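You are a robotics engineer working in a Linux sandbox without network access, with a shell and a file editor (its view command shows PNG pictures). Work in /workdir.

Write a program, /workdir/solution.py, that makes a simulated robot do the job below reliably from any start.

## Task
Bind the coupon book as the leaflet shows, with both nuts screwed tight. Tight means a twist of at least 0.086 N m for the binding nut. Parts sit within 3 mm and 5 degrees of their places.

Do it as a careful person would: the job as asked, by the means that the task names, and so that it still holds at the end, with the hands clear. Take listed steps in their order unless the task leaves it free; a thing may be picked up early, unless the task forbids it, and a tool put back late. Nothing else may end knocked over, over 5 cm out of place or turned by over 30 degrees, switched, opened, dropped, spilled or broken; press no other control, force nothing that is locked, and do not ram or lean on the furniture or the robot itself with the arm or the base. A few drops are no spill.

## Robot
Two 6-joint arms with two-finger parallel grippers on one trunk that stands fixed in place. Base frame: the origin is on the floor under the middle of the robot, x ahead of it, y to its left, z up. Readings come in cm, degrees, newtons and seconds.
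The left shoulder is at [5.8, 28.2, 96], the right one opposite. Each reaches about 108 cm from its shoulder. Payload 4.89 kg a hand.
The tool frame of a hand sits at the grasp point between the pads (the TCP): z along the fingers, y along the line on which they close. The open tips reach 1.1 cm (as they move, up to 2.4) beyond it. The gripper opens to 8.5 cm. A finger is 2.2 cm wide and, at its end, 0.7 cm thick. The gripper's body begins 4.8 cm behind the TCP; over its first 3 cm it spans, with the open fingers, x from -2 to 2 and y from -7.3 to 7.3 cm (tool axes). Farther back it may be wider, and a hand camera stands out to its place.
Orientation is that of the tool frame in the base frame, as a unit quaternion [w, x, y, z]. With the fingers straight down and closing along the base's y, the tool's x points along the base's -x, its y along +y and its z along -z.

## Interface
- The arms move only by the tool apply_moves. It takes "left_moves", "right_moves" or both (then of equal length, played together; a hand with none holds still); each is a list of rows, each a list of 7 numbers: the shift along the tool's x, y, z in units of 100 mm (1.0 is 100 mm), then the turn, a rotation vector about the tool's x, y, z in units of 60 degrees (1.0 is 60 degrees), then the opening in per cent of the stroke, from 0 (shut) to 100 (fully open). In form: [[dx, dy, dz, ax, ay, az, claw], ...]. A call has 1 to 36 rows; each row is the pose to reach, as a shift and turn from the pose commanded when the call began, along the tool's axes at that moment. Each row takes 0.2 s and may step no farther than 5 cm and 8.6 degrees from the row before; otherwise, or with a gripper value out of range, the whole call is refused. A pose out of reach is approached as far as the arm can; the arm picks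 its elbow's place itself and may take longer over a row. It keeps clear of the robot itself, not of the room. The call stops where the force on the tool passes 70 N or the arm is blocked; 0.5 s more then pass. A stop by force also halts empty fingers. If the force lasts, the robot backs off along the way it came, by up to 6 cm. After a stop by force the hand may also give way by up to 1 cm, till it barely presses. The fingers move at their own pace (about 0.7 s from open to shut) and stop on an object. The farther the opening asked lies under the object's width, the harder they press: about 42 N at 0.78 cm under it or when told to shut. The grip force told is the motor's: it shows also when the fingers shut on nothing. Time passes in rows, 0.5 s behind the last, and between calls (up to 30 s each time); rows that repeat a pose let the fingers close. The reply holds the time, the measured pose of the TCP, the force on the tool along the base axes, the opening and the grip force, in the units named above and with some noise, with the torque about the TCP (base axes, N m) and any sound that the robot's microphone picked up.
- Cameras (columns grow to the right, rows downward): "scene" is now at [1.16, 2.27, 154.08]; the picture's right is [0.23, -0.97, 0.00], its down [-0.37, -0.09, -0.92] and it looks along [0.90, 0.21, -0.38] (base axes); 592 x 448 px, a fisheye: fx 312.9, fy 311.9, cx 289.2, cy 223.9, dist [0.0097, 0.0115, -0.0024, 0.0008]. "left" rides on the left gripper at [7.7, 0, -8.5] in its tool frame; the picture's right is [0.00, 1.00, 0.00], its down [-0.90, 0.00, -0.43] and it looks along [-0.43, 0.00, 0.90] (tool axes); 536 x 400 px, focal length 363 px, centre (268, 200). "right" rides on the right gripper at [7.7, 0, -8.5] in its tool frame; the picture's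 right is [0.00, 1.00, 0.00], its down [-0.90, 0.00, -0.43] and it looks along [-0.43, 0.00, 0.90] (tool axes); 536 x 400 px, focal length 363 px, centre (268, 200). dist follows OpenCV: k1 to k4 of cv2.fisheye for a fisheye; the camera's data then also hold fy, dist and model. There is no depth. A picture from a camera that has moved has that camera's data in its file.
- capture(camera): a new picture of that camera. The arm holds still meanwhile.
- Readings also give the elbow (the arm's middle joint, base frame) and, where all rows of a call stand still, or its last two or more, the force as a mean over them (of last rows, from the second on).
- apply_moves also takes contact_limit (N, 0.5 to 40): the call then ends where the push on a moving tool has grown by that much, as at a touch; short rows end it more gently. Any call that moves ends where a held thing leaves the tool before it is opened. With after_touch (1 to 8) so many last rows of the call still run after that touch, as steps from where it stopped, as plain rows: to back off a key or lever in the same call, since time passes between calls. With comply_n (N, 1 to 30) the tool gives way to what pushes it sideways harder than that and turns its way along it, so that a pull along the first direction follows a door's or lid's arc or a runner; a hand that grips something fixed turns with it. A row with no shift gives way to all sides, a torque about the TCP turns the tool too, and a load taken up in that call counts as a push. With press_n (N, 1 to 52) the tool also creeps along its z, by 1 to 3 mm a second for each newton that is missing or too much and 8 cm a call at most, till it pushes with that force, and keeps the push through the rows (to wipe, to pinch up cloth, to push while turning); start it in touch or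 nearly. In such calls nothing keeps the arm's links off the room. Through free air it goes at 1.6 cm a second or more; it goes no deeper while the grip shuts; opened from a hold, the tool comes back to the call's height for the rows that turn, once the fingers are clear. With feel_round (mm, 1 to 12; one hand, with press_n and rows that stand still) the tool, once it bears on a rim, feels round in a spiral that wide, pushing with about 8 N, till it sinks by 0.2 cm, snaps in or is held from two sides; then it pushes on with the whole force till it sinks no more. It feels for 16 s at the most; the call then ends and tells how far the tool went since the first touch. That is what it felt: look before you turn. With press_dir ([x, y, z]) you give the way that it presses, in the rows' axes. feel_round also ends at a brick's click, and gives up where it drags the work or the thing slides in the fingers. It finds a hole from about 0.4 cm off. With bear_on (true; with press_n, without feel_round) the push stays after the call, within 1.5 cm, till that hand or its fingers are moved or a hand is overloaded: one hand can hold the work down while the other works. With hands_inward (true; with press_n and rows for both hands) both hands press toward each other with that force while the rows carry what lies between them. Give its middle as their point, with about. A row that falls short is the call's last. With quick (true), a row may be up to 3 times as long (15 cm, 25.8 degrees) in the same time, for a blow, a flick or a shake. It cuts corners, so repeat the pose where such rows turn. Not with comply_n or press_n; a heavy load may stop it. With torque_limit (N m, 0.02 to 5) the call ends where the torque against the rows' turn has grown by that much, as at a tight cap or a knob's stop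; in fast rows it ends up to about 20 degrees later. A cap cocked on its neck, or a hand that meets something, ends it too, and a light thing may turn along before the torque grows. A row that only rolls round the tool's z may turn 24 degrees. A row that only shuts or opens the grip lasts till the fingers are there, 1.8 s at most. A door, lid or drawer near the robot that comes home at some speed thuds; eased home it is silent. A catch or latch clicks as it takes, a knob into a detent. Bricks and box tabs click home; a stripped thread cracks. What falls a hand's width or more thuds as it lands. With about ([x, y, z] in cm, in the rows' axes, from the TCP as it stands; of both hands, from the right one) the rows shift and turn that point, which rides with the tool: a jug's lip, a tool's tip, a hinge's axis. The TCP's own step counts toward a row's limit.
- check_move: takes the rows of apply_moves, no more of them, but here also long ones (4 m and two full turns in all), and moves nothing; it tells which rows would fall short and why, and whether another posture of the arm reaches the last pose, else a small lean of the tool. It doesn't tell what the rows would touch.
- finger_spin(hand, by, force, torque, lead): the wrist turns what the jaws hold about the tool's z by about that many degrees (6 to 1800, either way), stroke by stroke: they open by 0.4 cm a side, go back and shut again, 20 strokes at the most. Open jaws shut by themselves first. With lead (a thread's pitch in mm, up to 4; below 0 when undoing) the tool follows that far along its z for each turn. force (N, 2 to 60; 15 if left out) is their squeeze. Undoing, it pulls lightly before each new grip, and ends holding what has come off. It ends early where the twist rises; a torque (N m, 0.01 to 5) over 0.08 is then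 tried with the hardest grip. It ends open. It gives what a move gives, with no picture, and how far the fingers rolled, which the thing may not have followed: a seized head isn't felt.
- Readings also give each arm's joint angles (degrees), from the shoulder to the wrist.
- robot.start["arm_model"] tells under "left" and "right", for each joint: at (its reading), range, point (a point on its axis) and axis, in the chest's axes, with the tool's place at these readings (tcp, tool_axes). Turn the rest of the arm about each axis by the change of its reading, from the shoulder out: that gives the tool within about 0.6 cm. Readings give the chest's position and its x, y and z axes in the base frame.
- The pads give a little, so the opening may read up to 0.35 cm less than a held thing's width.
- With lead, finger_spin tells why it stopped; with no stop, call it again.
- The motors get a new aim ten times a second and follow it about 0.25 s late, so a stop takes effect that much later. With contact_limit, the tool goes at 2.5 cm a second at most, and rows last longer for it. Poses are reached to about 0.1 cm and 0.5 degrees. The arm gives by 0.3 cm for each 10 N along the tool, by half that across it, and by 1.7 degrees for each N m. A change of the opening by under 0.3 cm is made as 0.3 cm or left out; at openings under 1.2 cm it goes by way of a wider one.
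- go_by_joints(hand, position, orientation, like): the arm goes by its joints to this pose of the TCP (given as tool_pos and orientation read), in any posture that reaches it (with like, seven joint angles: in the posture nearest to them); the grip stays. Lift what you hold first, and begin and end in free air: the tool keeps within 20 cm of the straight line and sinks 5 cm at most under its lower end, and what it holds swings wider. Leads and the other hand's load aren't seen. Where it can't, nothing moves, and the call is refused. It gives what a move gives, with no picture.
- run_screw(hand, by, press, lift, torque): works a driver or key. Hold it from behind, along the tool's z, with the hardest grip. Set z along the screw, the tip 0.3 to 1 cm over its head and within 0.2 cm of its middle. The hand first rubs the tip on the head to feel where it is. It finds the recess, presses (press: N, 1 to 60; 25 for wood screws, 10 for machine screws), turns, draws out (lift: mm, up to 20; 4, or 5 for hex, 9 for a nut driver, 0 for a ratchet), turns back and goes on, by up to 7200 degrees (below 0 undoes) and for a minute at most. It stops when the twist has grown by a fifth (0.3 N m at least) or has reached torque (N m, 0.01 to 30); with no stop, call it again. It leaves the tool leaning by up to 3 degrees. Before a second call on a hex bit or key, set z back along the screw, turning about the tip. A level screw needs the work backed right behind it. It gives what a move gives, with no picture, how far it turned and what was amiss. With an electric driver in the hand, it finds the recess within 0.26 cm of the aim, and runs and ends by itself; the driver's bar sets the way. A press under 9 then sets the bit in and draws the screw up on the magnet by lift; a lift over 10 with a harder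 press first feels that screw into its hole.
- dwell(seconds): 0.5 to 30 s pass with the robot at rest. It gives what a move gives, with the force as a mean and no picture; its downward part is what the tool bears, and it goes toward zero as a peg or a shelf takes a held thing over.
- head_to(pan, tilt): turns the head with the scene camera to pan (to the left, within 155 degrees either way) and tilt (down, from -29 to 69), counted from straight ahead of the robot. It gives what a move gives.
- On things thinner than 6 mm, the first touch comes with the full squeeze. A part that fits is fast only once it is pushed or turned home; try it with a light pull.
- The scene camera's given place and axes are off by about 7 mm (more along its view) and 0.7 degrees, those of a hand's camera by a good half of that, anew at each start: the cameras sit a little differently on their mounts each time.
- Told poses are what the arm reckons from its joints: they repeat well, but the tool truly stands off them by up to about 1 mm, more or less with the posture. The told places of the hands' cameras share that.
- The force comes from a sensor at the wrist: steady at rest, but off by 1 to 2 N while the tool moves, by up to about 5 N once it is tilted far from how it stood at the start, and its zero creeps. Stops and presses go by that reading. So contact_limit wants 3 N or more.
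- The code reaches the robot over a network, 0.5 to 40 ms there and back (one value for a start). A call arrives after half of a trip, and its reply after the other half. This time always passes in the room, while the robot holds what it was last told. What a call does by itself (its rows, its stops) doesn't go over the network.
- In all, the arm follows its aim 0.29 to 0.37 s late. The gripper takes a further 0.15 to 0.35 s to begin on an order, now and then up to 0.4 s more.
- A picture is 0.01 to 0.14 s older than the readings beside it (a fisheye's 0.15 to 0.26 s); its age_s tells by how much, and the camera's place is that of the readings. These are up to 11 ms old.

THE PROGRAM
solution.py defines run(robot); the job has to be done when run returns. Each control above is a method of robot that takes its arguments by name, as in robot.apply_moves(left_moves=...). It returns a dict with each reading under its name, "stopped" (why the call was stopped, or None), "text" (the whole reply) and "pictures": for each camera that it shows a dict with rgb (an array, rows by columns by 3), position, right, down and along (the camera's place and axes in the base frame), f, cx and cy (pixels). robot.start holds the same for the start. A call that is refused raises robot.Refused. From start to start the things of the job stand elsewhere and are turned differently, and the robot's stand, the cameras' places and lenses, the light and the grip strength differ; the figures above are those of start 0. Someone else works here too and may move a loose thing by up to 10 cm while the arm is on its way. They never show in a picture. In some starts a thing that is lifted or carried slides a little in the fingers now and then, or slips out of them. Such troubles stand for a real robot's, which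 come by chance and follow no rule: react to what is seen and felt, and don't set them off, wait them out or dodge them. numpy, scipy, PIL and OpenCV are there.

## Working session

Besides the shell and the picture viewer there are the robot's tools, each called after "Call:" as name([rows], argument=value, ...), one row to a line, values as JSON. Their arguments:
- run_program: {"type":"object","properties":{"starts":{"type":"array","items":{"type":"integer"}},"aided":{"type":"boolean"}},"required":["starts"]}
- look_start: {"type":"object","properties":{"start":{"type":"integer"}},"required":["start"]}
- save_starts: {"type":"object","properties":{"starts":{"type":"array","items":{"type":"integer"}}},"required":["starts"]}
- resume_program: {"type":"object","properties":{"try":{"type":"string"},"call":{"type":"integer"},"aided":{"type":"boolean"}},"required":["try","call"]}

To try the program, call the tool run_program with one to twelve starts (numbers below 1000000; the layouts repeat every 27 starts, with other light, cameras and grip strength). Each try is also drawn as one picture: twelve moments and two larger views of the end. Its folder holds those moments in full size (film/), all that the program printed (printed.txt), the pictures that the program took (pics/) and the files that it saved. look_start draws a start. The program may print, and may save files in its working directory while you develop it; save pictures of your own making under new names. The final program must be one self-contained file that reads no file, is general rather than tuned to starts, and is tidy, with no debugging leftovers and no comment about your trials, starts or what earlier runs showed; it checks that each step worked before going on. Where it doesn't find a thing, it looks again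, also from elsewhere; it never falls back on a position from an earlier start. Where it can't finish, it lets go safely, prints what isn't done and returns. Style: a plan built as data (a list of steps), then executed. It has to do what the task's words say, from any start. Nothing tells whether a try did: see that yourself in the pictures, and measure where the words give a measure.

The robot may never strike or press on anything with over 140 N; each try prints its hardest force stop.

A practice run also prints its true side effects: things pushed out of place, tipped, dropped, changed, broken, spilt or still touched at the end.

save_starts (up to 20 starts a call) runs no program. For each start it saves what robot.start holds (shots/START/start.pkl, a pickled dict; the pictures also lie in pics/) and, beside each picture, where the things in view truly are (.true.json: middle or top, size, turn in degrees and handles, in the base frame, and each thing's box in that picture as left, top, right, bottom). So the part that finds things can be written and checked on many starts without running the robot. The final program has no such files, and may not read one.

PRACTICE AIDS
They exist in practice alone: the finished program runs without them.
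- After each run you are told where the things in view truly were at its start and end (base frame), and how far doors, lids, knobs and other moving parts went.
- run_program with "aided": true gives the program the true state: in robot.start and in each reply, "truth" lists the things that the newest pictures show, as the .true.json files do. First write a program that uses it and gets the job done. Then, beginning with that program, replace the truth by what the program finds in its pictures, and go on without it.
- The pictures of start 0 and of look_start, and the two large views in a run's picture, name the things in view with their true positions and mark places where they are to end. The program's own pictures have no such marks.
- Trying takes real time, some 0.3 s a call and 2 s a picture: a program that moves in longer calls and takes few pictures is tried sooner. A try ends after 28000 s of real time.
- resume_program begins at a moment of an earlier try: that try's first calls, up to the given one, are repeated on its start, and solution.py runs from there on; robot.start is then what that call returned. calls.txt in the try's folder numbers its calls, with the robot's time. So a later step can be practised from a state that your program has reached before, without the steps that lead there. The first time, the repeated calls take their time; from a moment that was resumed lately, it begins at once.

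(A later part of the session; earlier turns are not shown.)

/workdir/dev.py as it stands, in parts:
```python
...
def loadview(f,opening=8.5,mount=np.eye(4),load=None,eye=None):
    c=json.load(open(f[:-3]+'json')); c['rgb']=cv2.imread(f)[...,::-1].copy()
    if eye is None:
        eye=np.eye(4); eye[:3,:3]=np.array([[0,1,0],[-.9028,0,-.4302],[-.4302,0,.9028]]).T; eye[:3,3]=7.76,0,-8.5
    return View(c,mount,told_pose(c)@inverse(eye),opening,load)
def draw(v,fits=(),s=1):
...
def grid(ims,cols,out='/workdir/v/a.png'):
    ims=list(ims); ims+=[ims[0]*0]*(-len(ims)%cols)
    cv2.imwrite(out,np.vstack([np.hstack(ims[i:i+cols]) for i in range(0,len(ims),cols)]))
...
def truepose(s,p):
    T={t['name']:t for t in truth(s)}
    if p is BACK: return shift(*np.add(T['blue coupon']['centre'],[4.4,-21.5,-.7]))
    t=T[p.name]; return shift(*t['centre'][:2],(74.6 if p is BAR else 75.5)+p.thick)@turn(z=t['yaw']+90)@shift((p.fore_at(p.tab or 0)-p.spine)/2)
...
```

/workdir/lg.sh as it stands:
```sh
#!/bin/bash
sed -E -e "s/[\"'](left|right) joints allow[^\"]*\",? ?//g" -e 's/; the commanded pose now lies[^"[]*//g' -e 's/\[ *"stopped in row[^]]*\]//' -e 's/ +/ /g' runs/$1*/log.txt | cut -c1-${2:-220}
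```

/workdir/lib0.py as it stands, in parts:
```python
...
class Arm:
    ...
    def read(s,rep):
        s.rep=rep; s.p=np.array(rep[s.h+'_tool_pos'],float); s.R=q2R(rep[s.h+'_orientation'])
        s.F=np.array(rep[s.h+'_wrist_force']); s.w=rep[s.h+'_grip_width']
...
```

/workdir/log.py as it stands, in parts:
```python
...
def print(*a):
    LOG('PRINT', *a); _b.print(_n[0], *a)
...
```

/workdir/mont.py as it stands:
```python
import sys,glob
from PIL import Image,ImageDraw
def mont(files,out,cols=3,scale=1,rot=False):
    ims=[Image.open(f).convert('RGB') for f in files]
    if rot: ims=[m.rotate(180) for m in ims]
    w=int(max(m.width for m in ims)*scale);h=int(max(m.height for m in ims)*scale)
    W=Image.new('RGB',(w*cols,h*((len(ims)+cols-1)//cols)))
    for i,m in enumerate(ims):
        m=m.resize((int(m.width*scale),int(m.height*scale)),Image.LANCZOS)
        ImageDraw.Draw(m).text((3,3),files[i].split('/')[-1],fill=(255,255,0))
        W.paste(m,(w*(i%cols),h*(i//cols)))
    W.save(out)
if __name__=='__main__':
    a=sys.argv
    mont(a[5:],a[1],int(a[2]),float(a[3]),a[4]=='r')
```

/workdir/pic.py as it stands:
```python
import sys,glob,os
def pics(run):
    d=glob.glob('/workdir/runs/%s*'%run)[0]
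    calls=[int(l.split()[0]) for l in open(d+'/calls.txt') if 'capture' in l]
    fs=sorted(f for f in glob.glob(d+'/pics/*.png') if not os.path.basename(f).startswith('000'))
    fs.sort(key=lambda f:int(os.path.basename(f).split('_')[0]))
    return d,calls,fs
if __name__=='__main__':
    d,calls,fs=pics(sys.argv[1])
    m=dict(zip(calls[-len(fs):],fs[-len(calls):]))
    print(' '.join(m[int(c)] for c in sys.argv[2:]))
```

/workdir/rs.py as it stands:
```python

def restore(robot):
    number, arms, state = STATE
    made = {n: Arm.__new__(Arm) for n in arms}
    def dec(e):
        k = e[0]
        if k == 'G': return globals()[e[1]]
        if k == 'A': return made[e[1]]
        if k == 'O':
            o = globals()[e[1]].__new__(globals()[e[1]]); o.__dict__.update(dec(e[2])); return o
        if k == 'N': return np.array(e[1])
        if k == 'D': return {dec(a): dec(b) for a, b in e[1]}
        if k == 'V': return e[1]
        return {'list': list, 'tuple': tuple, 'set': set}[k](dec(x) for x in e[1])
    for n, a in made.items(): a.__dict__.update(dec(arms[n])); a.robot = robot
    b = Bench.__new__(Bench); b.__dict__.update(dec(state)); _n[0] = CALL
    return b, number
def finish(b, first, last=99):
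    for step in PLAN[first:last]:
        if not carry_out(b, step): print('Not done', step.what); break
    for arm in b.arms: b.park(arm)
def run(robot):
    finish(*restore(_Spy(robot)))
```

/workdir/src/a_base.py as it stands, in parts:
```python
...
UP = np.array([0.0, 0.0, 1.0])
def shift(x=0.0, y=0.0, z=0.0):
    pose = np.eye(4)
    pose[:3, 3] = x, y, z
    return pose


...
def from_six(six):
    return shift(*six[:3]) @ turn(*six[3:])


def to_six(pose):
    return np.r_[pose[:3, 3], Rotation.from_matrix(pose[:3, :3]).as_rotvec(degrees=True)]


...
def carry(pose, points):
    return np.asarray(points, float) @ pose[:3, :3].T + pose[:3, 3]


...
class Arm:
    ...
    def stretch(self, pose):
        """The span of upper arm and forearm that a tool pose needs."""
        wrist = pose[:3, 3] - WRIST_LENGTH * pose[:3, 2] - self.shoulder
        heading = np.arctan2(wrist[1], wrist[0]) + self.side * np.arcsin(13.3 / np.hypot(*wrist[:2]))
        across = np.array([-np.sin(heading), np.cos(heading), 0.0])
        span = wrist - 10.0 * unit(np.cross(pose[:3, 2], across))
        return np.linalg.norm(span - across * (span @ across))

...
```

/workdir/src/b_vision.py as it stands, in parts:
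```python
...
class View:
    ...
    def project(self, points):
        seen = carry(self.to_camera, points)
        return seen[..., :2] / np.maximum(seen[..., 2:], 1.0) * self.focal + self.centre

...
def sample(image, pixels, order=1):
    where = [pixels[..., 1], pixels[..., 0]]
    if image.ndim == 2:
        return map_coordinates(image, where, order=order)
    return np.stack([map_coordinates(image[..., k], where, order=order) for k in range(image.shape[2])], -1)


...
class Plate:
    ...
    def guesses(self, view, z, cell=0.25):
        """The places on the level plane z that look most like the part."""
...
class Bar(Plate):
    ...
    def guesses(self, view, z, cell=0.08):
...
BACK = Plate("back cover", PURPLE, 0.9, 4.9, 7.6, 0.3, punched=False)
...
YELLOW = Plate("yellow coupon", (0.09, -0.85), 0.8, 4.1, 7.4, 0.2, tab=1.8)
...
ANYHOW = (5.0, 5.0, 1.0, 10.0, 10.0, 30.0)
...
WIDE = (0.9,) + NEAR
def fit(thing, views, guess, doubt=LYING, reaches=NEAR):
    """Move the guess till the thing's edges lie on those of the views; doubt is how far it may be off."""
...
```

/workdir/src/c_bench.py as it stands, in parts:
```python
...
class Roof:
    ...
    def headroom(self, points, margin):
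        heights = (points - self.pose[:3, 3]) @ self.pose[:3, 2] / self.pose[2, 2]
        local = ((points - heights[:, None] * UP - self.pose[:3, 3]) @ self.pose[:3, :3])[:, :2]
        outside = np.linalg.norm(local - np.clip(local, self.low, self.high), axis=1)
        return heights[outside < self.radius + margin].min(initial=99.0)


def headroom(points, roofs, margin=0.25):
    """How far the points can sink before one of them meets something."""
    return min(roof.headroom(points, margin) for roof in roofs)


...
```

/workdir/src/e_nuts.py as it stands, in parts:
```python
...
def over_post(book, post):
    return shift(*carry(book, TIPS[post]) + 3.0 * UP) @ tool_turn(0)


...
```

Call:
run_program(starts=[54,59,60,61,80,69])

```text
start 54: the program ran to its end; ended at 183 s after 94 calls; force stops 0; side effects: none; picture: runs/022_start54/film.png
truly, at the start (base frame, cm): blue coupon middle [76.3, 6.7, 75.6], turned -90.0 degrees; green coupon middle [67.4, -36.3, 75.6], turned -90.0 degrees; yellow coupon middle [67.5, 6.7, 75.6], turned -90.0 degrees; pink coupon middle [76.2, -36.3, 75.6], turned -90.0 degrees; front cover middle [85.5, 6.7, 75.6], turned -90.0 degrees; binding bar middle [86.2, -41.3, 75.0], turned -61.0 degrees; binding nut middle [94.8, -12.8, 75.0], turned -93.0 degrees; binding nut middle [93.1, -33.8, 75.2], turned 122.0 degrees; back cover middle [78.7, -14.8, 76.0], turned -90.0 degrees; brown work board middle [78.7, -14.8, 74.7], turned -90.0 degrees
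truly, at the end (base frame, cm): blue coupon middle [76.3, 6.7, 75.6], turned -90.0 degrees; green coupon middle [67.4, -36.3, 75.6], turned -90.0 degrees; yellow coupon middle [67.5, 6.7, 75.6], turned -90.0 degrees; pink coupon middle [76.2, -36.3, 75.6], turned -90.0 degrees; front cover middle [85.5, 6.7, 75.6], turned -90.0 degrees; binding bar middle [86.2, -41.3, 75.0], turned -61.0 degrees; back cover middle [78.7, -14.8, 76.0], turned -90.0 degrees; brown work board middle [78.7, -14.8, 74.7], turned -90.0 degrees
34 Trying to find the parts: the yellow coupon is no longer where it was seen.
61 Trying to find the parts: the yellow coupon is no longer where it was seen.
88 Trying to find the parts: the yellow coupon is no longer where it was seen.
91 Not done: find the parts; put the blue coupon on the posts; put the green coupon on the posts; put the yellow coupon on the posts; put the pink coupon on the posts; put the front cover on the posts; put the binding bar on the posts; screw the first nut tight; screw the second nut tight; leave the book where it lay.

start 59: the program ran to its end; ended at 615 s after 385 calls; force stops 0; side effects: none; picture: runs/022_start59/film.png
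truly, at the start (base frame, cm): blue coupon middle [86.3, 21.7, 75.6], turned -90.0 degrees; green coupon middle [77.4, -21.3, 75.6], turned -90.0 degrees; yellow coupon middle [77.5, 21.7, 75.6], turned -90.0 degrees; pink coupon middle [86.2, -21.3, 75.6], turned -90.0 degrees; front cover middle [95.5, 21.7, 75.6], turned -90.0 degrees; binding bar middle [92.9, -24.1, 75.0], turned -81.0 degrees; binding nut middle [84.7, -10.3, 75.2], turned -33.0 degrees; binding nut middle [72.2, 11.2, 74.9], turned -75.0 degrees; back cover middle [88.7, 0.2, 76.0], turned -90.0 degrees; brown work board middle [88.7, 0.2, 74.7], turned -90.0 degrees
truly, at the end (base frame, cm): blue coupon middle [88.7, 0.2, 75.0], turned -90.0 degrees; green coupon middle [88.7, 0.1, 75.2], turned -90.0 degrees; yellow coupon middle [88.7, 0.2, 75.4], turned -90.0 degrees; pink coupon middle [88.7, 0.1, 75.6], turned -89.0 degrees; front cover middle [89.1, 0.2, 75.8], turned -89.0 degrees; binding bar middle [92.9, -24.4, 75.0], turned -80.0 degrees
191 Trying to put the binding bar on the posts: the posts are not under the holes.
216 Trying to put the binding bar on the posts: the posts are not under the holes.
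243 Trying to put the binding bar on the posts: the posts are not under the holes.
268 Trying to put the binding bar on the posts: the posts are not under the holes.
293 Trying to put the binding bar on the posts: the posts are not under the holes.
320 Trying to put the binding bar on the posts: the posts are not under the holes.
349 Trying to put the binding bar on the posts: the posts are not under the holes.
374 Trying to put the binding bar on the posts: the posts are not under the holes.
383 Not done: put the binding bar on the posts; screw the first nut tight; screw the second nut tight; leave the book where it lay.

start 60: the program ran to its end; ended at 832 s after 450 calls; force stops 0; side effects: none; picture: runs/022_start60/film.png
truly, at the start (base frame, cm): blue coupon middle [81.3, 21.7, 75.6], turned -90.0 degrees; green coupon middle [72.4, -21.3, 75.6], turned -90.0 degrees; yellow coupon middle [72.5, 21.7, 75.6], turned -90.0 degrees; pink coupon middle [81.2, -21.3, 75.6], turned -90.0 degrees; front cover middle [90.5, 21.7, 75.6], turned -90.0 degrees; binding bar middle [95.3, -17.0, 75.0], turned -75.0 degrees; binding nut middle [69.0, 7.6, 75.2], turned 49.0 degrees; binding nut middle [95.2, -1.9, 75.2], turned -46.0 degrees; back cover middle [83.7, 0.2, 76.0], turned -90.0 degrees; brown work board middle [83.7, 0.2, 74.7], turned -90.0 degrees
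truly, at the end (base frame, cm): blue coupon middle [83.7, 0.3, 75.0], turned -90.0 degrees; green coupon middle [83.7, 0.2, 75.2], turned -90.0 degrees; yellow coupon middle [83.7, 0.3, 75.4], turned -90.0 degrees; pink coupon middle [83.7, 0.3, 75.6], turned -90.0 degrees; front cover middle [84.1, 0.3, 75.8], turned -90.0 degrees; binding bar middle [85.8, 0.3, 76.4], turned -90.0 degrees; binding nut middle [85.7, -4.8, 77.5], turned -93.0 degrees
135 Trying to put the pink coupon on the posts: the pink coupon caught on a post.
343 A nut is tight, with a twist of 0.135 N m.
448 A nut is tight, with a twist of 0.138 N m.

start 61: the program ran to its end; ended at 927 s after 508 calls; force stops 0; side effects: none; picture: runs/022_start61/film.png
truly, at the start (base frame, cm): blue coupon middle [76.2, 16.7, 75.6], turned -90.0 degrees; green coupon middle [67.4, -26.3, 75.6], turned -90.0 degrees; yellow coupon middle [67.4, 16.7, 75.6], turned -90.0 degrees; pink coupon middle [76.2, -26.3, 75.6], turned -90.0 degrees; front cover middle [85.4, 16.7, 75.6], turned -90.0 degrees; binding bar middle [64.0, -6.2, 75.0], turned 85.0 degrees; binding nut middle [94.8, -24.1, 75.0], turned -160.0 degrees; binding nut middle [95.0, 19.4, 74.9], turned 49.0 degrees; back cover middle [78.7, -4.8, 76.0], turned -90.0 degrees; brown work board middle [78.7, -4.8, 74.7], turned -90.0 degrees
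truly, at the end (base frame, cm): blue coupon middle [78.7, -5.0, 75.0], turned -89.0 degrees; green coupon middle [78.6, -5.0, 75.2], turned -89.0 degrees; yellow coupon middle [78.6, -5.0, 75.4], turned -89.0 degrees; pink coupon middle [78.6, -5.0, 75.6], turned -89.0 degrees; front cover middle [79.0, -5.0, 75.8], turned -89.0 degrees; binding bar middle [80.6, -4.9, 76.4], turned 91.0 degrees; binding nut middle [80.8, -9.9, 77.5], turned 62.0 degrees; binding nut middle [80.6, 0.1, 77.5], turned 141.0 degrees
98 Trying to put the yellow coupon on the posts: the yellow coupon slipped out of the fingers.
190 Trying to put the binding bar on the posts: the binding bar caught on a post.
215 Trying to put the binding bar on the posts: the posts are not under the holes.
367 A nut is tight, with a twist of 0.137 N m.
506 A nut is tight, with a twist of 0.148 N m.

start 80: the program ran to its end; ended at 761 s after 443 calls; force stops 0; side effects: none; picture: runs/022_start80/film.png
truly, at the start (base frame, cm): blue coupon middle [86.3, 16.7, 75.6], turned -90.0 degrees; green coupon middle [77.4, -26.3, 75.6], turned -90.0 degrees; yellow coupon middle [77.5, 16.7, 75.6], turned -90.0 degrees; pink coupon middle [86.2, -26.3, 75.6], turned -90.0 degrees; front cover middle [95.5, 16.7, 75.6], turned -90.0 degrees; binding bar middle [74.9, -4.7, 75.0], turned -61.0 degrees; binding nut middle [82.9, -6.3, 75.2], turned 46.0 degrees; binding nut middle [91.2, -15.0, 75.2], turned 69.0 degrees
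truly, at the end (base frame, cm): blue coupon middle [89.1, -4.7, 75.0], turned -94.0 degrees; green coupon middle [89.0, -4.7, 75.2], turned -93.0 degrees; yellow coupon middle [89.1, -4.7, 75.4], turned -94.0 degrees; pink coupon middle [89.1, -4.8, 75.6], turned -93.0 degrees; front cover middle [89.5, -4.8, 75.8], turned -94.0 degrees; binding bar middle [91.1, -4.9, 76.4], turned 86.0 degrees; binding nut middle [82.9, -6.3, 75.2], turned 46.0 degrees
60 Trying to put the blue coupon on the posts: the posts are not under the holes.
87 Trying to put the blue coupon on the posts: the posts are not under the holes.
231 Trying to put the binding bar on the posts: the posts are not under the holes.
262 Trying to put the binding bar on the posts: the posts are not under the holes.
403 A nut is tight, with a twist of 0.137 N m.
403 Trying to screw the second nut tight: the post is out of reach.
408 Trying to screw the second nut tight: the post is out of reach.
413 Trying to screw the second nut tight: the post is out of reach.
418 Trying to screw the second nut tight: the post is out of reach.
423 Trying to screw the second nut tight: the post is out of reach.
428 Trying to screw the second nut tight: the post is out of reach.
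433 Trying to screw the second nut tight: the post is out of reach.
438 Trying to screw the second nut tight: the post is out of reach.
441 Not done: screw the second nut tight; leave the book where it lay.

start 69: the program ran to its end; ended at 937 s after 516 calls; force stops 0; side effects: none; picture: runs/022_start69/film.png
truly, at the start (base frame, cm): blue coupon middle [81.3, 6.7, 75.6], turned -90.0 degrees; green coupon middle [72.4, -36.3, 75.6], turned -90.0 degrees; yellow coupon middle [72.5, 6.7, 75.6], turned -90.0 degrees; pink coupon middle [81.2, -36.3, 75.6], turned -90.0 degrees; front cover middle [90.5, 6.7, 75.6], turned -90.0 degrees; binding bar middle [93.7, -33.9, 75.0], turned -168.0 degrees; binding nut middle [66.9, -10.9, 74.9], turned 71.0 degrees; binding nut middle [93.7, -22.4, 75.2], turned -99.0 degrees; back cover middle [83.7, -14.8, 76.0], turned -90.0 degrees; brown work board middle [83.7, -14.8, 74.7], turned -90.0 degrees
truly, at the end (base frame, cm): blue coupon middle [83.6, -15.0, 75.0], turned -90.0 degrees; green coupon middle [83.6, -14.9, 75.2], turned -90.0 degrees; yellow coupon middle [83.7, -14.9, 75.4], turned -90.0 degrees; pink coupon middle [83.6, -14.9, 75.6], turned -90.0 degrees; front cover middle [84.1, -14.9, 75.8], turned -90.0 degrees; binding bar middle [85.7, -15.0, 76.4], turned 90.0 degrees; binding nut middle [85.7, -19.9, 77.5], turned 119.0 degrees
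317 A nut is tight, with a twist of 0.142 N m.
502 A nut is tight, with a twist of 0.125 N m.
```

```bash
cd /workdir; for d in runs/022*; do echo $d $(stat -c %y $d/solution.py | cut -c12-19) $(stat -c %y $d/pics/$(ls $d/pics | head -1) | cut -c12-19) $(stat -c %y $d/film.png | cut -c12-19) $(tail -1 $d/log.txt); done; nproc; for s in 54 59 60 61 80 69; do ./lg.sh 022_start$s 100 | grep -E "survey|calibrate"; done
```

```text
runs/022_start54 15:03:33 00:00:00 00:00:00 94 cpu 12.479094076
runs/022_start59 15:04:10 00:00:00 00:00:00 385 cpu 39.621696848
runs/022_start60 15:03:33 00:00:00 00:00:00 450 cpu 37.125360042
runs/022_start61 15:03:34 00:00:00 00:00:00 508 cpu 39.264753859
runs/022_start69 15:04:11 00:00:00 00:00:00 516 cpu 32.529149634
runs/022_start80 15:03:34 00:00:00 00:00:00 443 cpu 41.796749991
2
28 calibrate right green coupon [ 0.41 -0.02 -0.43 0.02 0.08 -0.27]
28 calibrate right green coupon [-0.04 -0.18 0.31 -0.11 0.16 -0.21]
40 calibrate left yellow coupon [ 0.22 -0.09 -0.77 0.18 0.23 -0.26]
61 survey [22.1, 21.8] level 74.51 wall 115.23773967009662 board [95.74 20.48 74.79 0.41 0.21 -0.1 ]
28 calibrate right green coupon [ 0. -0.23 -0.38 -0.01 -0.32 0.1 ]
40 calibrate left yellow coupon [ 0.42 0.09 0.68 -0.1 -0.15 0.02]
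42 survey [26.8, 29.4] level 74.66 wall 103.80412376652494 board [83.72 0.36 74.53 0.08 -0.06 -0.05]
28 calibrate right green coupon [ 0.38 -0.19 -0.54 -0.32 -0.04 0.04]
40 calibrate left yellow coupon [-0.07 -0.04 0.49 0.05 0.43 0. ]
42 survey [25.9, 33.5] level 74.55 wall 98.8515297669627 board [78.82 -4.86 74.4 0.09 0.7 -0.07] boo
28 calibrate right green coupon [-0.01 0.11 -1.11 0.02 0.14 0.29]
40 calibrate left yellow coupon [ 0.25 -0.19 0.11 0.19 -0.48 -0.26]
42 survey [21.4, 21.0] level 74.67 wall 108.3709422169017 board [88.61 -4.85 74.48 0.05 -0.61 -0.15]
28 calibrate right green coupon [ 0.12 0.1 0.53 0.26 -0.31 0.03]
40 calibrate left yellow coupon [ 0.06 0.04 -0.83 -0.2 -0.04 -0.3 ]
43 survey [22.5, 22.8] level 74.58 wall 103.51101566631675 board [ 83.73 -14.78 74.49 -0.02 0.39 -0.
```

```bash
cd /workdir && ./lg.sh 022_start59 130 | awk '$1>=178 && $1<=218' | grep -v reply; echo; ./lg.sh 022_start80 130 | awk '$1>=48 && $1<=62' | grep -v reply; python3 mont.py v/a.png 4 0.9 n $(python3 pic.py 022_start54 30 32 34) $(python3 pic.py 022_start59 191 216) $(python3 pic.py 022_start80 60 231) $(python3 pic.py 022_start61 215)
```

```text
178 is_seated front cover True [90.78 0.07 74.91 -0. -0. 0.56]
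178 STEP put the binding bar on the posts
178 choose_grip binding bar ('right', (1, 25, 1.8, 0), False)
181 see_plate binding bar True [ 92.89 -24.15 75.47 -0.27 0.26 9.62]
184 close_on [-0.02 -0.03 0.06] 1.59 17.0 [1.1 0.4 1.1]
186 see_load [ 1.12 -0. 2.76] [ 92.87 -24.1 79.89 -0.21 0.27 9.61] 1.59 16.9 [1.1 0.3 0.6]
188 see_load [1.1 0. 2.74] [86.36 -4.96 83.78 0.38 -0.68 0.69] 1.59 16.9 [ 1.2 -0.2 0.5]
188 measure_book True [90.7 0.15 74.81 -0. -0. 0.47] set()
191 see_load [1.13 0.05 2.73] [90.74 0.17 78.52 -0.59 1.03 0.36] 1.59 16.7 [1.3 0.2 1.3]
191 posts_below False
191 PRINT Trying to put the binding bar on the posts: the posts are not under the holes.
202 is_seated binding bar False [90.7 0.15 74.81 -0. -0. 0.47]
204 measure_book True [90.71 0.15 74.83 0. -0. 0.37] set()
204 is_seated binding bar False [90.71 0.15 74.83 0. -0. 0.37]
204 choose_grip binding bar ('right', (1, 25, 1.8, 0), False)
206 see_plate binding bar True [ 92.84 -24.18 75.43 -0.22 0.25 9.58]
209 close_on [ 0.02 -0.01 0.04] 1.59 17.7 [1.3 0. 0.9]
211 see_load [ 1.17 -0.01 2.57] [ 92.81 -24.15 80.06 -1.06 -0.07 9.55] 1.59 17.6 [1. 0. 0.6]
213 see_load [ 1.13 -0.02 2.69] [86.33 -5. 83.71 1.12 -0.92 0.08] 1.59 17.3 [ 1.2 -0.1 0.5]
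213 measure_book True [90.69 0.15 74.78 0. -0. 0.42] set()
216 see_load [ 1.14 -0.02 2.7 ] [90.72 0.15 78.41 -0.22 0.86 0.56] 1.59 18.0 [1.5 0.1 0.7]
216 posts_below False
216 PRINT Trying to put the binding bar on the posts: the posts are not under the holes.

49 see_load [ 0.96 -1.61 2.72] [88.22 16.69 79.83 -0.27 3.41 0.41] 4.88 17.4 [0.8 1.1 0.5]
51 see_load [ 0.95 -1.62 2.68] [84.99 1.5 82.26 -0.33 0.17 0.43] 4.88 17.7 [0.7 1.2 1.2]
51 measure_book True [90.73 -4.79 75. -0. -0. 0.29] set()
54 see_load [ 0.91 -1.61 2.76] [90.8 -4.77 77.95 3.1 -0.97 0.57] 4.88 17.8 [0.6 1.3 1.6]
56 see_load [ 0.92 -1.58 2.76] [90.77 -4.76 78.04 0.09 -0.23 0.04] 4.88 17.5 [1. 0.8 1.6]
58 see_load [ 0.92 -1.6 2.76] [90.8 -4.84 78.04 0.16 -0.29 0.53] 4.88 17.5 [0.8 1. 1.3]
60 see_load [ 0.95 -1.57 2.73] [90.67 -4.83 78.03 -0.12 0.14 0.23] 4.88 17.5 [1.3 1.3 1.1]
60 posts_below False
60 PRINT Trying to put the blue coupon on the posts: the posts are not under the holes.Traceback (most recent call last):
  File "/workdir/pic.py", line 11, in <module>
    print(' '.join(m[int(c)] for c in sys.argv[2:]))
          ~~~~~~~~^^^^^^^^^^^^^^^^^^^^^^^^^^^^^^^^^
  File "/workdir/pic.py", line 11, in <genexpr>
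    print(' '.join(m[int(c)] for c in sys.argv[2:]))
                   ~^^^^^^^^
KeyError: 30
```

View /workdir/v/a.png

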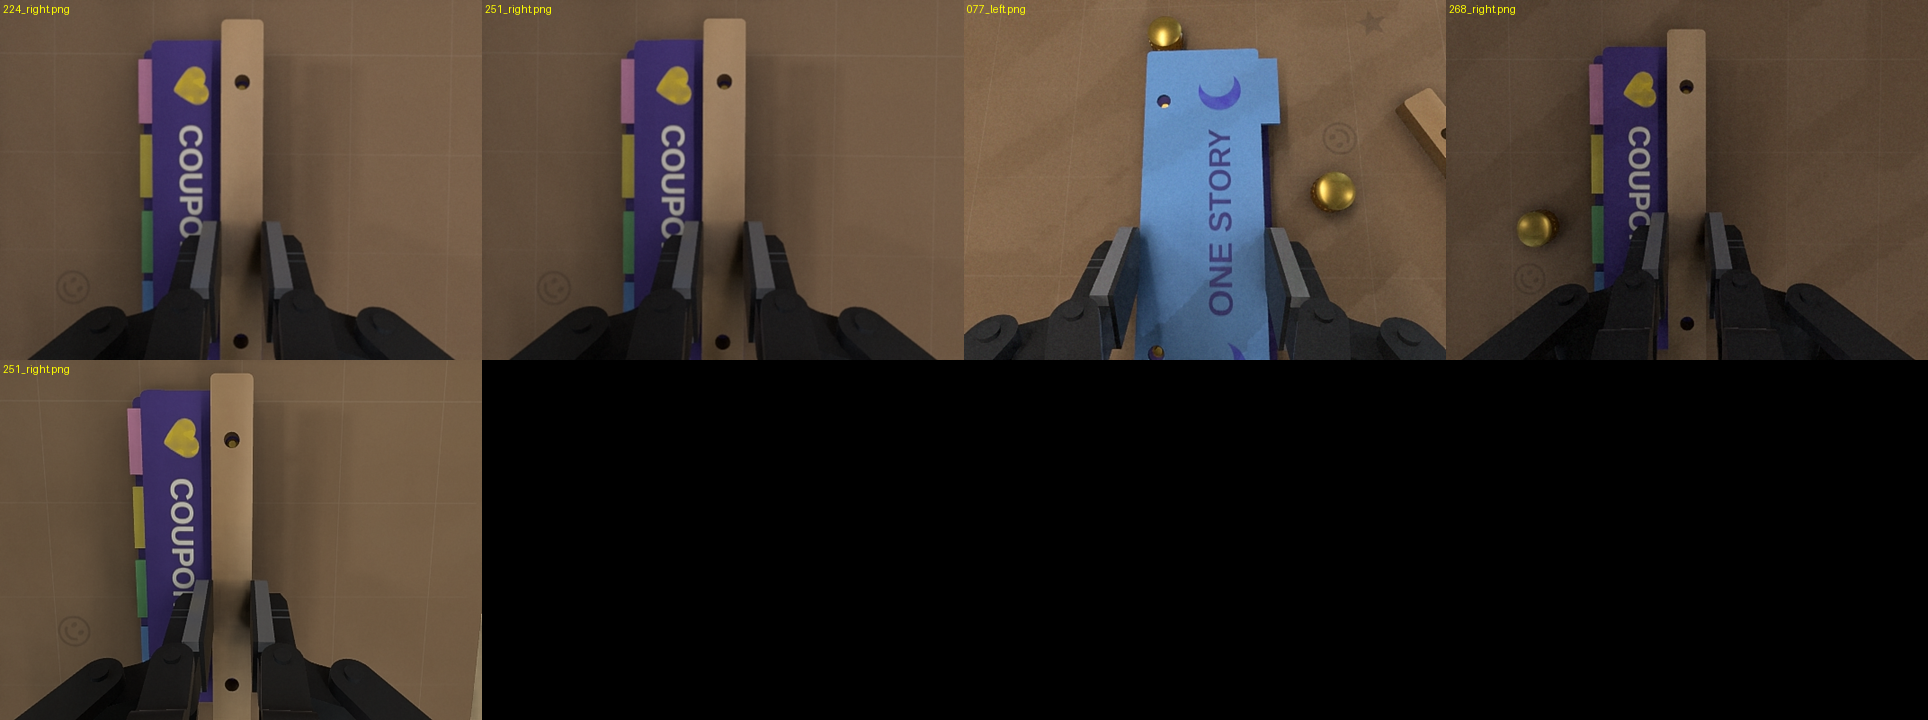

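```bash
cd /workdir && ./lg.sh 022_start60 130 | awk '$1>=116 && $1<=137' | grep -v reply; echo; ./lg.sh 022_start61 150 | awk '($1>=86 && $1<=112) || ($1>=178 && $1<=192)'; grep capture runs/022_start54/calls.txt | awk '{printf $1" "}'
```

```text
117 see_plate pink coupon True [ 83.28 -21.31 75.68 0.63 -0.1 -0.35]
120 close_on [ 0.03 -0.02 0. ] 4.88 17.5 [-0.8 -0.3 0.7]
122 see_load [1.77 1.64 2.15] [ 83.26 -21.3 79.96 0.34 0.15 -0.34] 4.88 17.8 [ 0.2 -0.1 -0.3]
124 see_load [1.76 1.65 2.11] [80.19 -3.1 84.71 0.15 -0.02 -0.35] 4.88 18.2 [-0.9 0.1 0.3]
124 measure_book True [85.72 0.16 74.91 -0. -0. -0.51] set()
127 see_load [1.78 1.64 2.12] [85.68 0.23 77.9 0.11 0.2 -0.36] 4.88 17.7 [-0.2 -0.2 0.9]
129 see_load [1.77 1.64 2.13] [85.69 0.1 77.9 0.16 -0.23 -0.37] 4.88 17.7 [-0.3 0. 0.6]
131 see_load [1.77 1.66 2.12] [85.78 0.1 77.86 -0.32 0.49 -0.73] 4.88 17.5 [-0.4 -0.2 -0.1]
133 see_load [1.77 1.66 2.15] [85.77 0.2 77.87 -0.16 -0.04 -0.74] 4.88 18.0 [-0.3 -0.2 0.1]
133 posts_below True
135 see_load [1.78 1.61 2.06] [85.75 0.22 77.6 -0.2 -1.18 -0.62] 4.88 17.3 [-0.6 0.4 -0.1]
135 PRINT Trying to put the pink coupon on the posts: the pink coupon caught on a post.

89 is_seated green coupon True [80.67 -4.87 74.84 -0. 0. -0.26]
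89 STEP put the yellow coupon on the posts
89 choose_grip yellow coupon ('left', (-1, 15, 1.8, 0), False)
92 see_plate yellow coupon True [69.55 16.65 75.7 -0.3 -0.43 -0.03]
95 close_on [-0.01 0.02 0.03] 5.68 25.0 [ 0.3 0. -0.4]
97 see_load [ 1.8 -2.05 1.94] [69.53 16.64 79.88 1.04 -0.68 -0. ] 5.68 24.5 [ 0.3 -0.5 -1.1]
98 reply apply_moves 172.8 stopped in row 4 (left hand): the held thing left the tool; the commanded pose is now the measured one []
98 PRINT Trying to put the yellow coupon on the posts: the yellow coupon slipped out of the fingers.
103 is_seated yellow coupon False [80.67 -4.87 74.84 -0. 0. -0.26]
105 measure_book True [80.73 -4.91 74.88 0. 0. -0.16] set()
105 is_seated yellow coupon False [80.73 -4.91 74.88 0. 0. -0.16]
105 choose_grip yellow coupon ('left', (1, 0, 1.8, 0), True)
108 see_plate yellow coupon True [70.13 14.92 75.69 0.24 0.19 -0.19]
108 choose_grip yellow coupon ('left', (-1, 15, 1.8, 0), False)
111 see_plate yellow coupon True [70.13 14.96 75.68 -0.25 -0.21 -0.15]
179 close_on [ 0.01 -0.04 0.04] 1.6 24.3 [0.7 0.5 0.1]
181 see_load [ 1.32 -0.04 2.38] [63.92 -6.29 80.07 0.53 0.52 -6.11] 1.6 24.4 [ 1.4 0.6 -0.6]
183 see_load [ 1.35 -0.05 2.34] [75.97 -8.51 84.26 -0.2 0.37 -0.16] 1.6 25.0 [-0.1 0.3 -0.2]
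183 measure_book True [80.74 -4.85 74.85 0. 0. -0.37] set()
186 see_load [ 1.38 -0.03 2.37] [80.79 -4.77 78.56 0.18 0.35 -0.14] 1.6 24.6 [ 0.2 -0.1 -0.5]
188 see_load [ 1.39 -0.04 2.37] [80.77 -4.87 78.57 0.12 -0.61 -0.67] 1.6 25.4 [ 0.8 0. -0.6]
188 posts_below True
189 reply apply_moves 309.5 stopped in row 5 (right hand): the force on the tool changed by as much as was asked; the commanded pose now l []
190 see_load [1.37 0.02 2.38] [80.79 -4.86 78.25 0.06 -0.04 -0.6 ] 1.6 24.0 [ 0.6 -0.1 0.2]
190 PRINT Trying to put the binding bar on the posts: the binding bar caught on a post.
6 8 10 13 15 17 19 22 24 26 31 34 44 46 48 51 53 55 58 61 71 73 75 78 80 82 85 88 
```

```bash
cd /workdir && cat > t5.py <<'E'
from dev import *
import pic
d,calls,fs=pic.pics('022_start54'); m=dict(zip(calls,fs))
ims=[]
for c in (31,34):
    v=loadview(m[c],8.5); p=truepose(54,YELLOW)
    f=fit(YELLOW,[v],p,ANYHOW,WIDE); print(c,f.quality,to_six(f.pose),to_six(p)); ims.append(draw(v,[f],1.6))
    px=v.project(carry(f.pose,[[-1,0,0],[-.5,3,0],[-3.8,-5,0],[0,-7,0]])); print(sample(v.hue,px),sample(v.rgb,px))
grid(ims,2)
E
python3 t5.py
```

```text
31 0.9411764705882353 [70.06  6.94 75.93 -0.09 -3.24 -0.27] [69.55  6.7  75.7   0.    0.    0.  ]
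[[ 0.16 -0.87]
 [ 0.15 -0.82]
 [ 0.16 -0.85]
 [ 0.17 -0.84]] [[160.11 146.93  62.52]
 [159.99 148.82  66.81]
 [146.55 134.87  58.38]
 [146.78 134.23  58.53]]
34 0.9411764705882353 [69.14  6.3  75.85  0.91  0.51 -0.54] [69.55  6.7  75.7   0.    0.    0.  ]
[[ 0.1  -0.87]
 [ 0.1  -0.81]
 [ 0.1  -0.85]
 [ 0.11 -0.83]] [[141.59 130.5   54.98]
 [138.6  128.23  57.65]
 [132.06 121.46  52.55]
 [136.96 124.82  54.79]]
```

View /workdir/v/a.png

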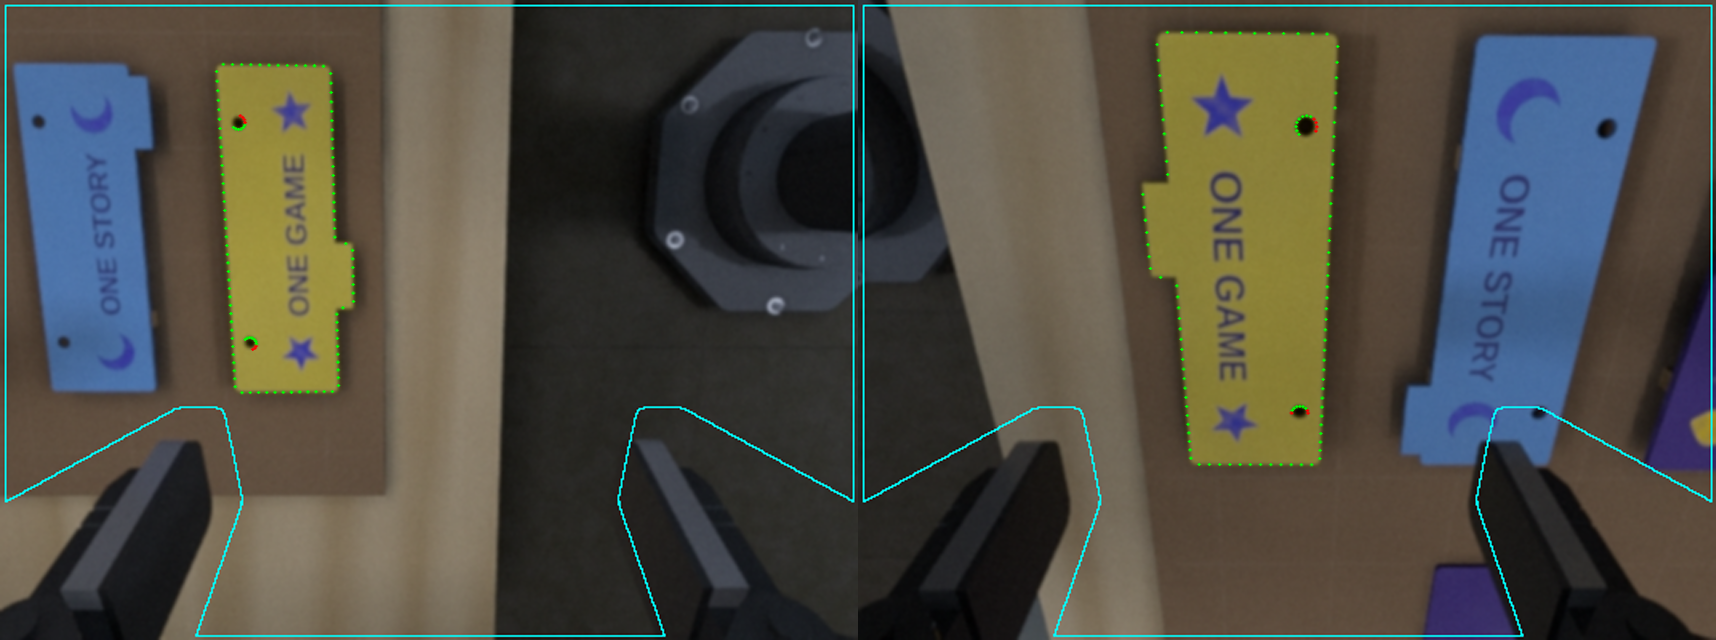

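```bash
cd /workdir && ./lg.sh 022_start59 420 | awk '$1>=40 && $1<=61' | grep -v reply; cat > t5.py <<'E'
from dev import *
import pic
d,calls,fs=pic.pics('022_start59'); m=dict(zip(calls,fs))
mo={'right':from_six([-0.04,-0.18,0.31,-0.11,0.16,-0.21]),'left':from_six([0.22,-0.09,-0.77,0.18,0.23,-0.26])}
ims=[]
for c in calls[:6]:
    v=loadview(m[c],8.5,mo['left' if 'left' in m[c] else 'right']); fits=[]
    for g in BACK.guesses(v,74.8):
        f=fit(BACK,[v],g,(5.0, 5.0, 0.5, 1.5, 1.5, 30.0),WIDE); print(c,'%.2f'%f.quality,f.matched,to_six(f.pose))
        if f.quality>.85: fits.append(f)
    ims.append(draw(v,fits,1))
grid(ims,3)
E
python3 t5.py
```

```text
40 touch [77.89 21.55 75.74] [77.9 21.54 75.7 ] [-0.1 0.7 0.5]
40 calibrate left yellow coupon [ 0.22 -0.09 -0.77 0.18 0.23 -0.26]
42 measure_book False [97.23 21.55 75.61 0. 0. 0.24] set()
44 measure_book False [97.23 21.55 75.61 0. 0. 0.24] set()
46 measure_book False [97.23 21.55 75.61 0. 0. 0.24] set()
61 measure_book True [90.71 0.15 74.81 -0. 0. 0.09] set()
61 survey [22.1, 21.8] level 74.51 wall 115.23773967009662 board [95.74 20.48 74.79 0.41 0.21 -0.1 ] book [90.71 0.15 74.81 -0. 0. 0.09] [('blue coupon', array([88.22, 21.47, 75.78, 0.33])), ('green coupon', array([ 79.53, -21.43, 75.75, 0.09])), ('yellow coupon', array([79.58, 21.47, 75.85, 0.35])), ('pink coupon', array([ 88.26, -21.41, 75.85, 0.17])), ('front cover', array([97.22, 21.56, 75.66, 0.3 ])), ('binding 
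61 STEP put the blue coupon on the posts
61 choose_grip blue coupon ('left', (-1, 15, 1.8, 0), False)
6 0.95 62 [97.23 21.55 75.61 -0.65  0.02  0.24]
6 0.95 62 [  93.22   21.53   75.62    0.49   -0.85 -179.7 ]
8 0.57 23 [90.81 -0.05 74.8  -0.    0.    0.45]
8 0.55 22 [  86.79    2.7    74.8     0.     -0.   -179.51]
8 0.91 40 [  93.05   21.47   75.66    0.29    0.83 -179.3 ]
8 0.44 22 [90.76  4.95 74.8  -0.    0.    0.54]
10 0.95 62 [90.73  0.02 74.73 -0.21 -0.07  0.38]
10 0.95 62 [  86.74   -0.01   74.72    0.06   -0.27 -179.63]
10 0.37 24 [  86.68    4.96   74.8     0.     -0.   -179.52]
10 0.37 24 [90.68  4.96 74.8   0.   -0.    0.48]
```

View /workdir/v/a.png

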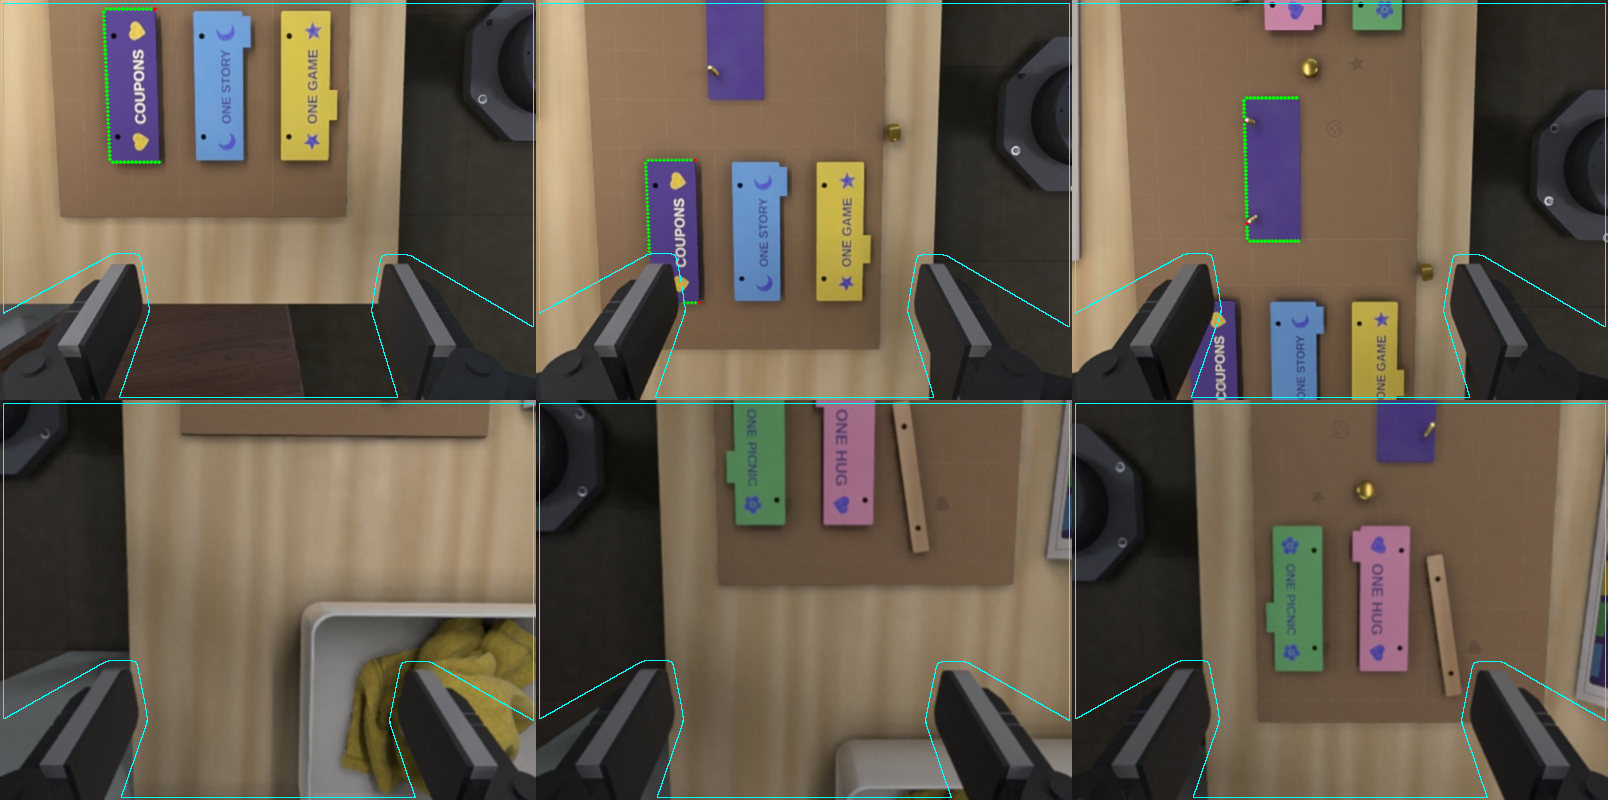

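```bash
cd /workdir && ls runs/022_start80 | tr '\n' ' '; cat > st.py <<'E'
from dev import *
inf=float('inf'); _n=[0]
def load_state(f):
    g=globals(); g['STATE']=eval(open(f).read()); g['CALL']=0
    exec(open('/workdir/rs.py').read(),g)
    b,_=restore(None); return b
E
cat > t5.py <<'E'
from st import *
b=load_state('runs/022_start80/state_403.txt')
print(to_six(b.book),[n.middle for n in b.nuts],b.tight,to_six(b.board))
rim, roofs = BACK.points - (BACK.thick - 0.15) * UP, b.roofs(but=BACK)
for way in ([0,0,0],[-1,0,0],[-1,-6,0],[-1,6,0],[-2,6,0],[-4,0,0]):
    way=np.array(way,float)
    print(way,[round(a.stretch(over_post(shift(*way)@b.book,0)),1) for a in b.arms],[round(headroom(carry(b.book, rim) + way, [r], 0.4),2) for r in roofs if headroom(carry(b.book, rim) + way, [r], 0.4)<50])
E
python3 t5.py; ./lg.sh 022_start80 130 | awk '$1>=290' | grep -E "choose_post|see_nut|measure|feel_tw|nut_h|slide"| head -14;  for s in 60 61 69; do ./lg.sh 022_start$s 250 | grep -E "feel_tw|slide_book|righting|nut_height"; done
```

```text
calls.txt film film.png log.txt pics printed.txt solution.py state_0.txt state_120.txt state_141.txt state_162.txt state_191.txt state_218.txt state_297.txt state_403.txt state_42.txt [91.05 -4.84 74.87 -0.   -0.   -4.07] [array([82.92, -6.36, 75.27])] {1} [88.61 -4.85 74.48  0.05 -0.61 -0.15]
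[0. 0. 0.] [np.float64(84.6), np.float64(84.8)] [np.float64(0.65), np.float64(0.19)]
[-1.  0.  0.] [np.float64(83.7), np.float64(83.9)] [np.float64(0.65), np.float64(0.2)]
[-1. -6.  0.] [np.float64(86.5), np.float64(81.3)] [np.float64(0.65), np.float64(0.2)]
[-1.  6.  0.] [np.float64(81.2), np.float64(86.7)] [np.float64(0.65), np.float64(0.19)]
[-2.  6.  0.] [np.float64(80.3), np.float64(85.8)] [np.float64(0.65), np.float64(0.2), np.float64(-1.15)]
[-4.  0.  0.] [np.float64(81.0), np.float64(81.2)] [np.float64(0.65), np.float64(0.23), np.float64(-1.15)]
297 choose_post 1 right
303 see_nut True right [ 91.16 -15.04 75.23] [-0. 0. 1.]
312 nut_slide -0.06818481151479916
312 measure_book True [90.73 -4.83 74.84 0. 0. -0.19] set()
394 feel_twist 8.8 [0.04 0.02 0.06 0.05 0.08 0.04 0.09 0.08 0.09 0.1 0.12 0.14 0.15] [90.74 -9.79 80.13]
397 measure_book True [91.05 -4.84 74.87 -0. -0. -4.07] {1}
403 see_nut True right [90.83 -9.82 77.49] [ 0. -0. 1.]
403 nut_height 0.02235029211611561
408 measure_book True [91.06 -4.83 74.86 -0. -0. -4.1 ] {1}
413 measure_book True [91.05 -4.83 74.86 -0. -0. -4.09] {1}
418 measure_book True [91.05 -4.83 74.85 -0. -0. -4.11] {1}
423 measure_book True [91.04 -4.81 74.86 -0. -0. -4.13] {1}
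428 measure_book True [91.04 -4.82 74.86 -0. -0. -4.1 ] {1}
433 measure_book True [91.04 -4.84 74.84 -0. -0. -4.09] {1}
226 righting_grip right [94.52 -2.31 77.31] [ 30. -20. 0.] -20.00009106337262
335 feel_twist 11.3 [0.04 0.05 0.04 0.07 0.08 0.07 0.1 0.15 0.14] [85.78 5.23 80.37]
343 nut_height 0.014353471775436333
439 feel_twist 12.3 [ 0.04 0.07 0.07 0.07 0.07 0.07 0.09 -0.03 0.12 0.14 0.16] [85.78 -4.85 80.11]
448 nut_height 0.0
254 righting_grip right [ 94.76 -24.12 76.85] [0.74 0. 0. ] -28.0
358 feel_twist 14.0 [0.05 0.07 0.07 0.09 0.1 0.15 0.16] [80.81 -9.83 80.04]
367 nut_height 0.08788024345165013
374 righting_grip left [94.63 19.32 76.98] [ -0.99 -10. -0. ] 50.0
393 righting_grip left [89.55 18.88 77.3 ] [-90.09 -28. 0. ] 50.0
498 feel_twist 10.9 [0.05 0.06 0.06 0.08 0.1 0.1 0.12 0.14 0.18] [80.61 0.1 80.1 ]
506 nut_height 0.08409413394431908
274 feel_twist 9.6 [0.05 0.07 0.07 0.04 0.04 0.03 0.07 0.1 0.1 0.08 0.12 0.15] [ 85.74 -19.98 79.97]
291 feel_twist 9.6 [0.03 0.01 0.08 0.13 0.11 0.15] [ 85.75 -19.9 80. ]
308 feel_twist 9.6 [0.04 0.01 0.01 0.08 0.1 0.18 0.14] [ 85.85 -19.89 80.03]
317 nut_height 0.0
323 righting_grip right [ 66.31 -10.71 76.85] [-18.37 -20. -0. ] 50.0
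433 feel_twist 9.6 [0.07 0.03 0.06 0.09 0.1 0.1 0.11 0.12 0.13 0.1 0.09 0.06 0. ] [ 86.68 -10.02 79.84]
464 feel_twist 9.6 [0.1 0.08 0.07 0.07 0.1 0.07 0.1 0.1 0.1 0.08 0.07 0.07 0.07 0.14 0.11 0.08 0.08 0.07 0.14 0.11 0.07] [86.79 -9.85 80.41]
494 feel_twist 9.6 [ 0.11 0.11 0.09 0.08 0.09 0.13 0.09 0.1 0.11 0.16 0.12 0.1 0.07 -0.04 0.09 0.11 0.09 0.11 0.12 0.1 0.1 ] [86.85 -9.94 80.45]
502 nut_height 0.003679698491026784
514 slide_book [ 85.72 -14.95 74.81 -0. -0. -0.24] [ 85.75 -15.01 74.81 0. 0. -0.38]
```

```bash
cd /workdir && ls runs/022_start69 | grep state | tr '\n' ' '; ./lg.sh 022_start69 130 | awk '$1>=185 && $1<=275' | grep -E "roll|grip_anew|STEP|measure|set_on|choose_post"
```

```text
state_0.txt state_105.txt state_131.txt state_154.txt state_177.txt state_317.txt state_43.txt state_502.txt state_63.txt state_83.txt 192 measure_book True [ 85.75 -14.94 74.77 -0. -0. -0.35] set()
195 set_on_post [ 0.05 -0.08 2.8 ] 27.6
197 roll 230.0 False [ 85.8 -19.99 79.97] -115 [ 1.8 -0.3 8.8] 0.01
202 grip_anew 0.45 [ 85.68 -19.89 80.16] 1.81 -0.005
204 roll 230.0 False [ 85.78 -20.01 79.98] -115 [-2.2 -2.8 8.9] 0.02
209 grip_anew 0.4 [ 85.72 -19.95 80.16] 1.81 0.005
211 roll 230.0 False [ 85.83 -19.9 80.1 ] -115 [ 2.2 -1. 8.6] 0.01
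216 grip_anew 0.35 [ 85.66 -19.92 80.12] 1.81 0.0
218 roll 230.0 False [ 85.76 -19.94 80.05] -115 [ 1.2 -0.4 11.3] 0.02
223 grip_anew 0.3 [ 85.8 -19.97 80.02] 1.83 0.0
225 roll 230.0 False [ 85.89 -19.91 79.82] -115 [ 0.7 0.7 10.1] -0.02
230 grip_anew 0.24 [ 85.68 -19.98 79.88] 1.81 0.005
232 roll 230.0 False [ 85.77 -19.96 79.72] -115 [0.5 0.3 8.8] 0.02
237 grip_anew 0.19 [ 85.73 -19.93 79.85] 1.81 0.005
239 roll 230.0 False [ 85.79 -19.96 79.72] -115 [ 0.4 -1.1 8. ] 0.02
244 grip_anew 0.14 [ 85.78 -19.91 79.87] 1.81 0.0
246 roll 230.0 False [ 85.79 -19.92 79.69] -115 [-0.7 -1.2 10.4] 0.01
251 grip_anew 0.09 [ 85.76 -19.9 79.74] 1.81 0.005
253 roll 230.0 True [ 85.77 -19.9 79.61] -89 [ 0.3 -0.1 2.4] -0.01
258 grip_anew 0.0 [ 85.76 -19.92 79.63] 1.88 -0.01
```

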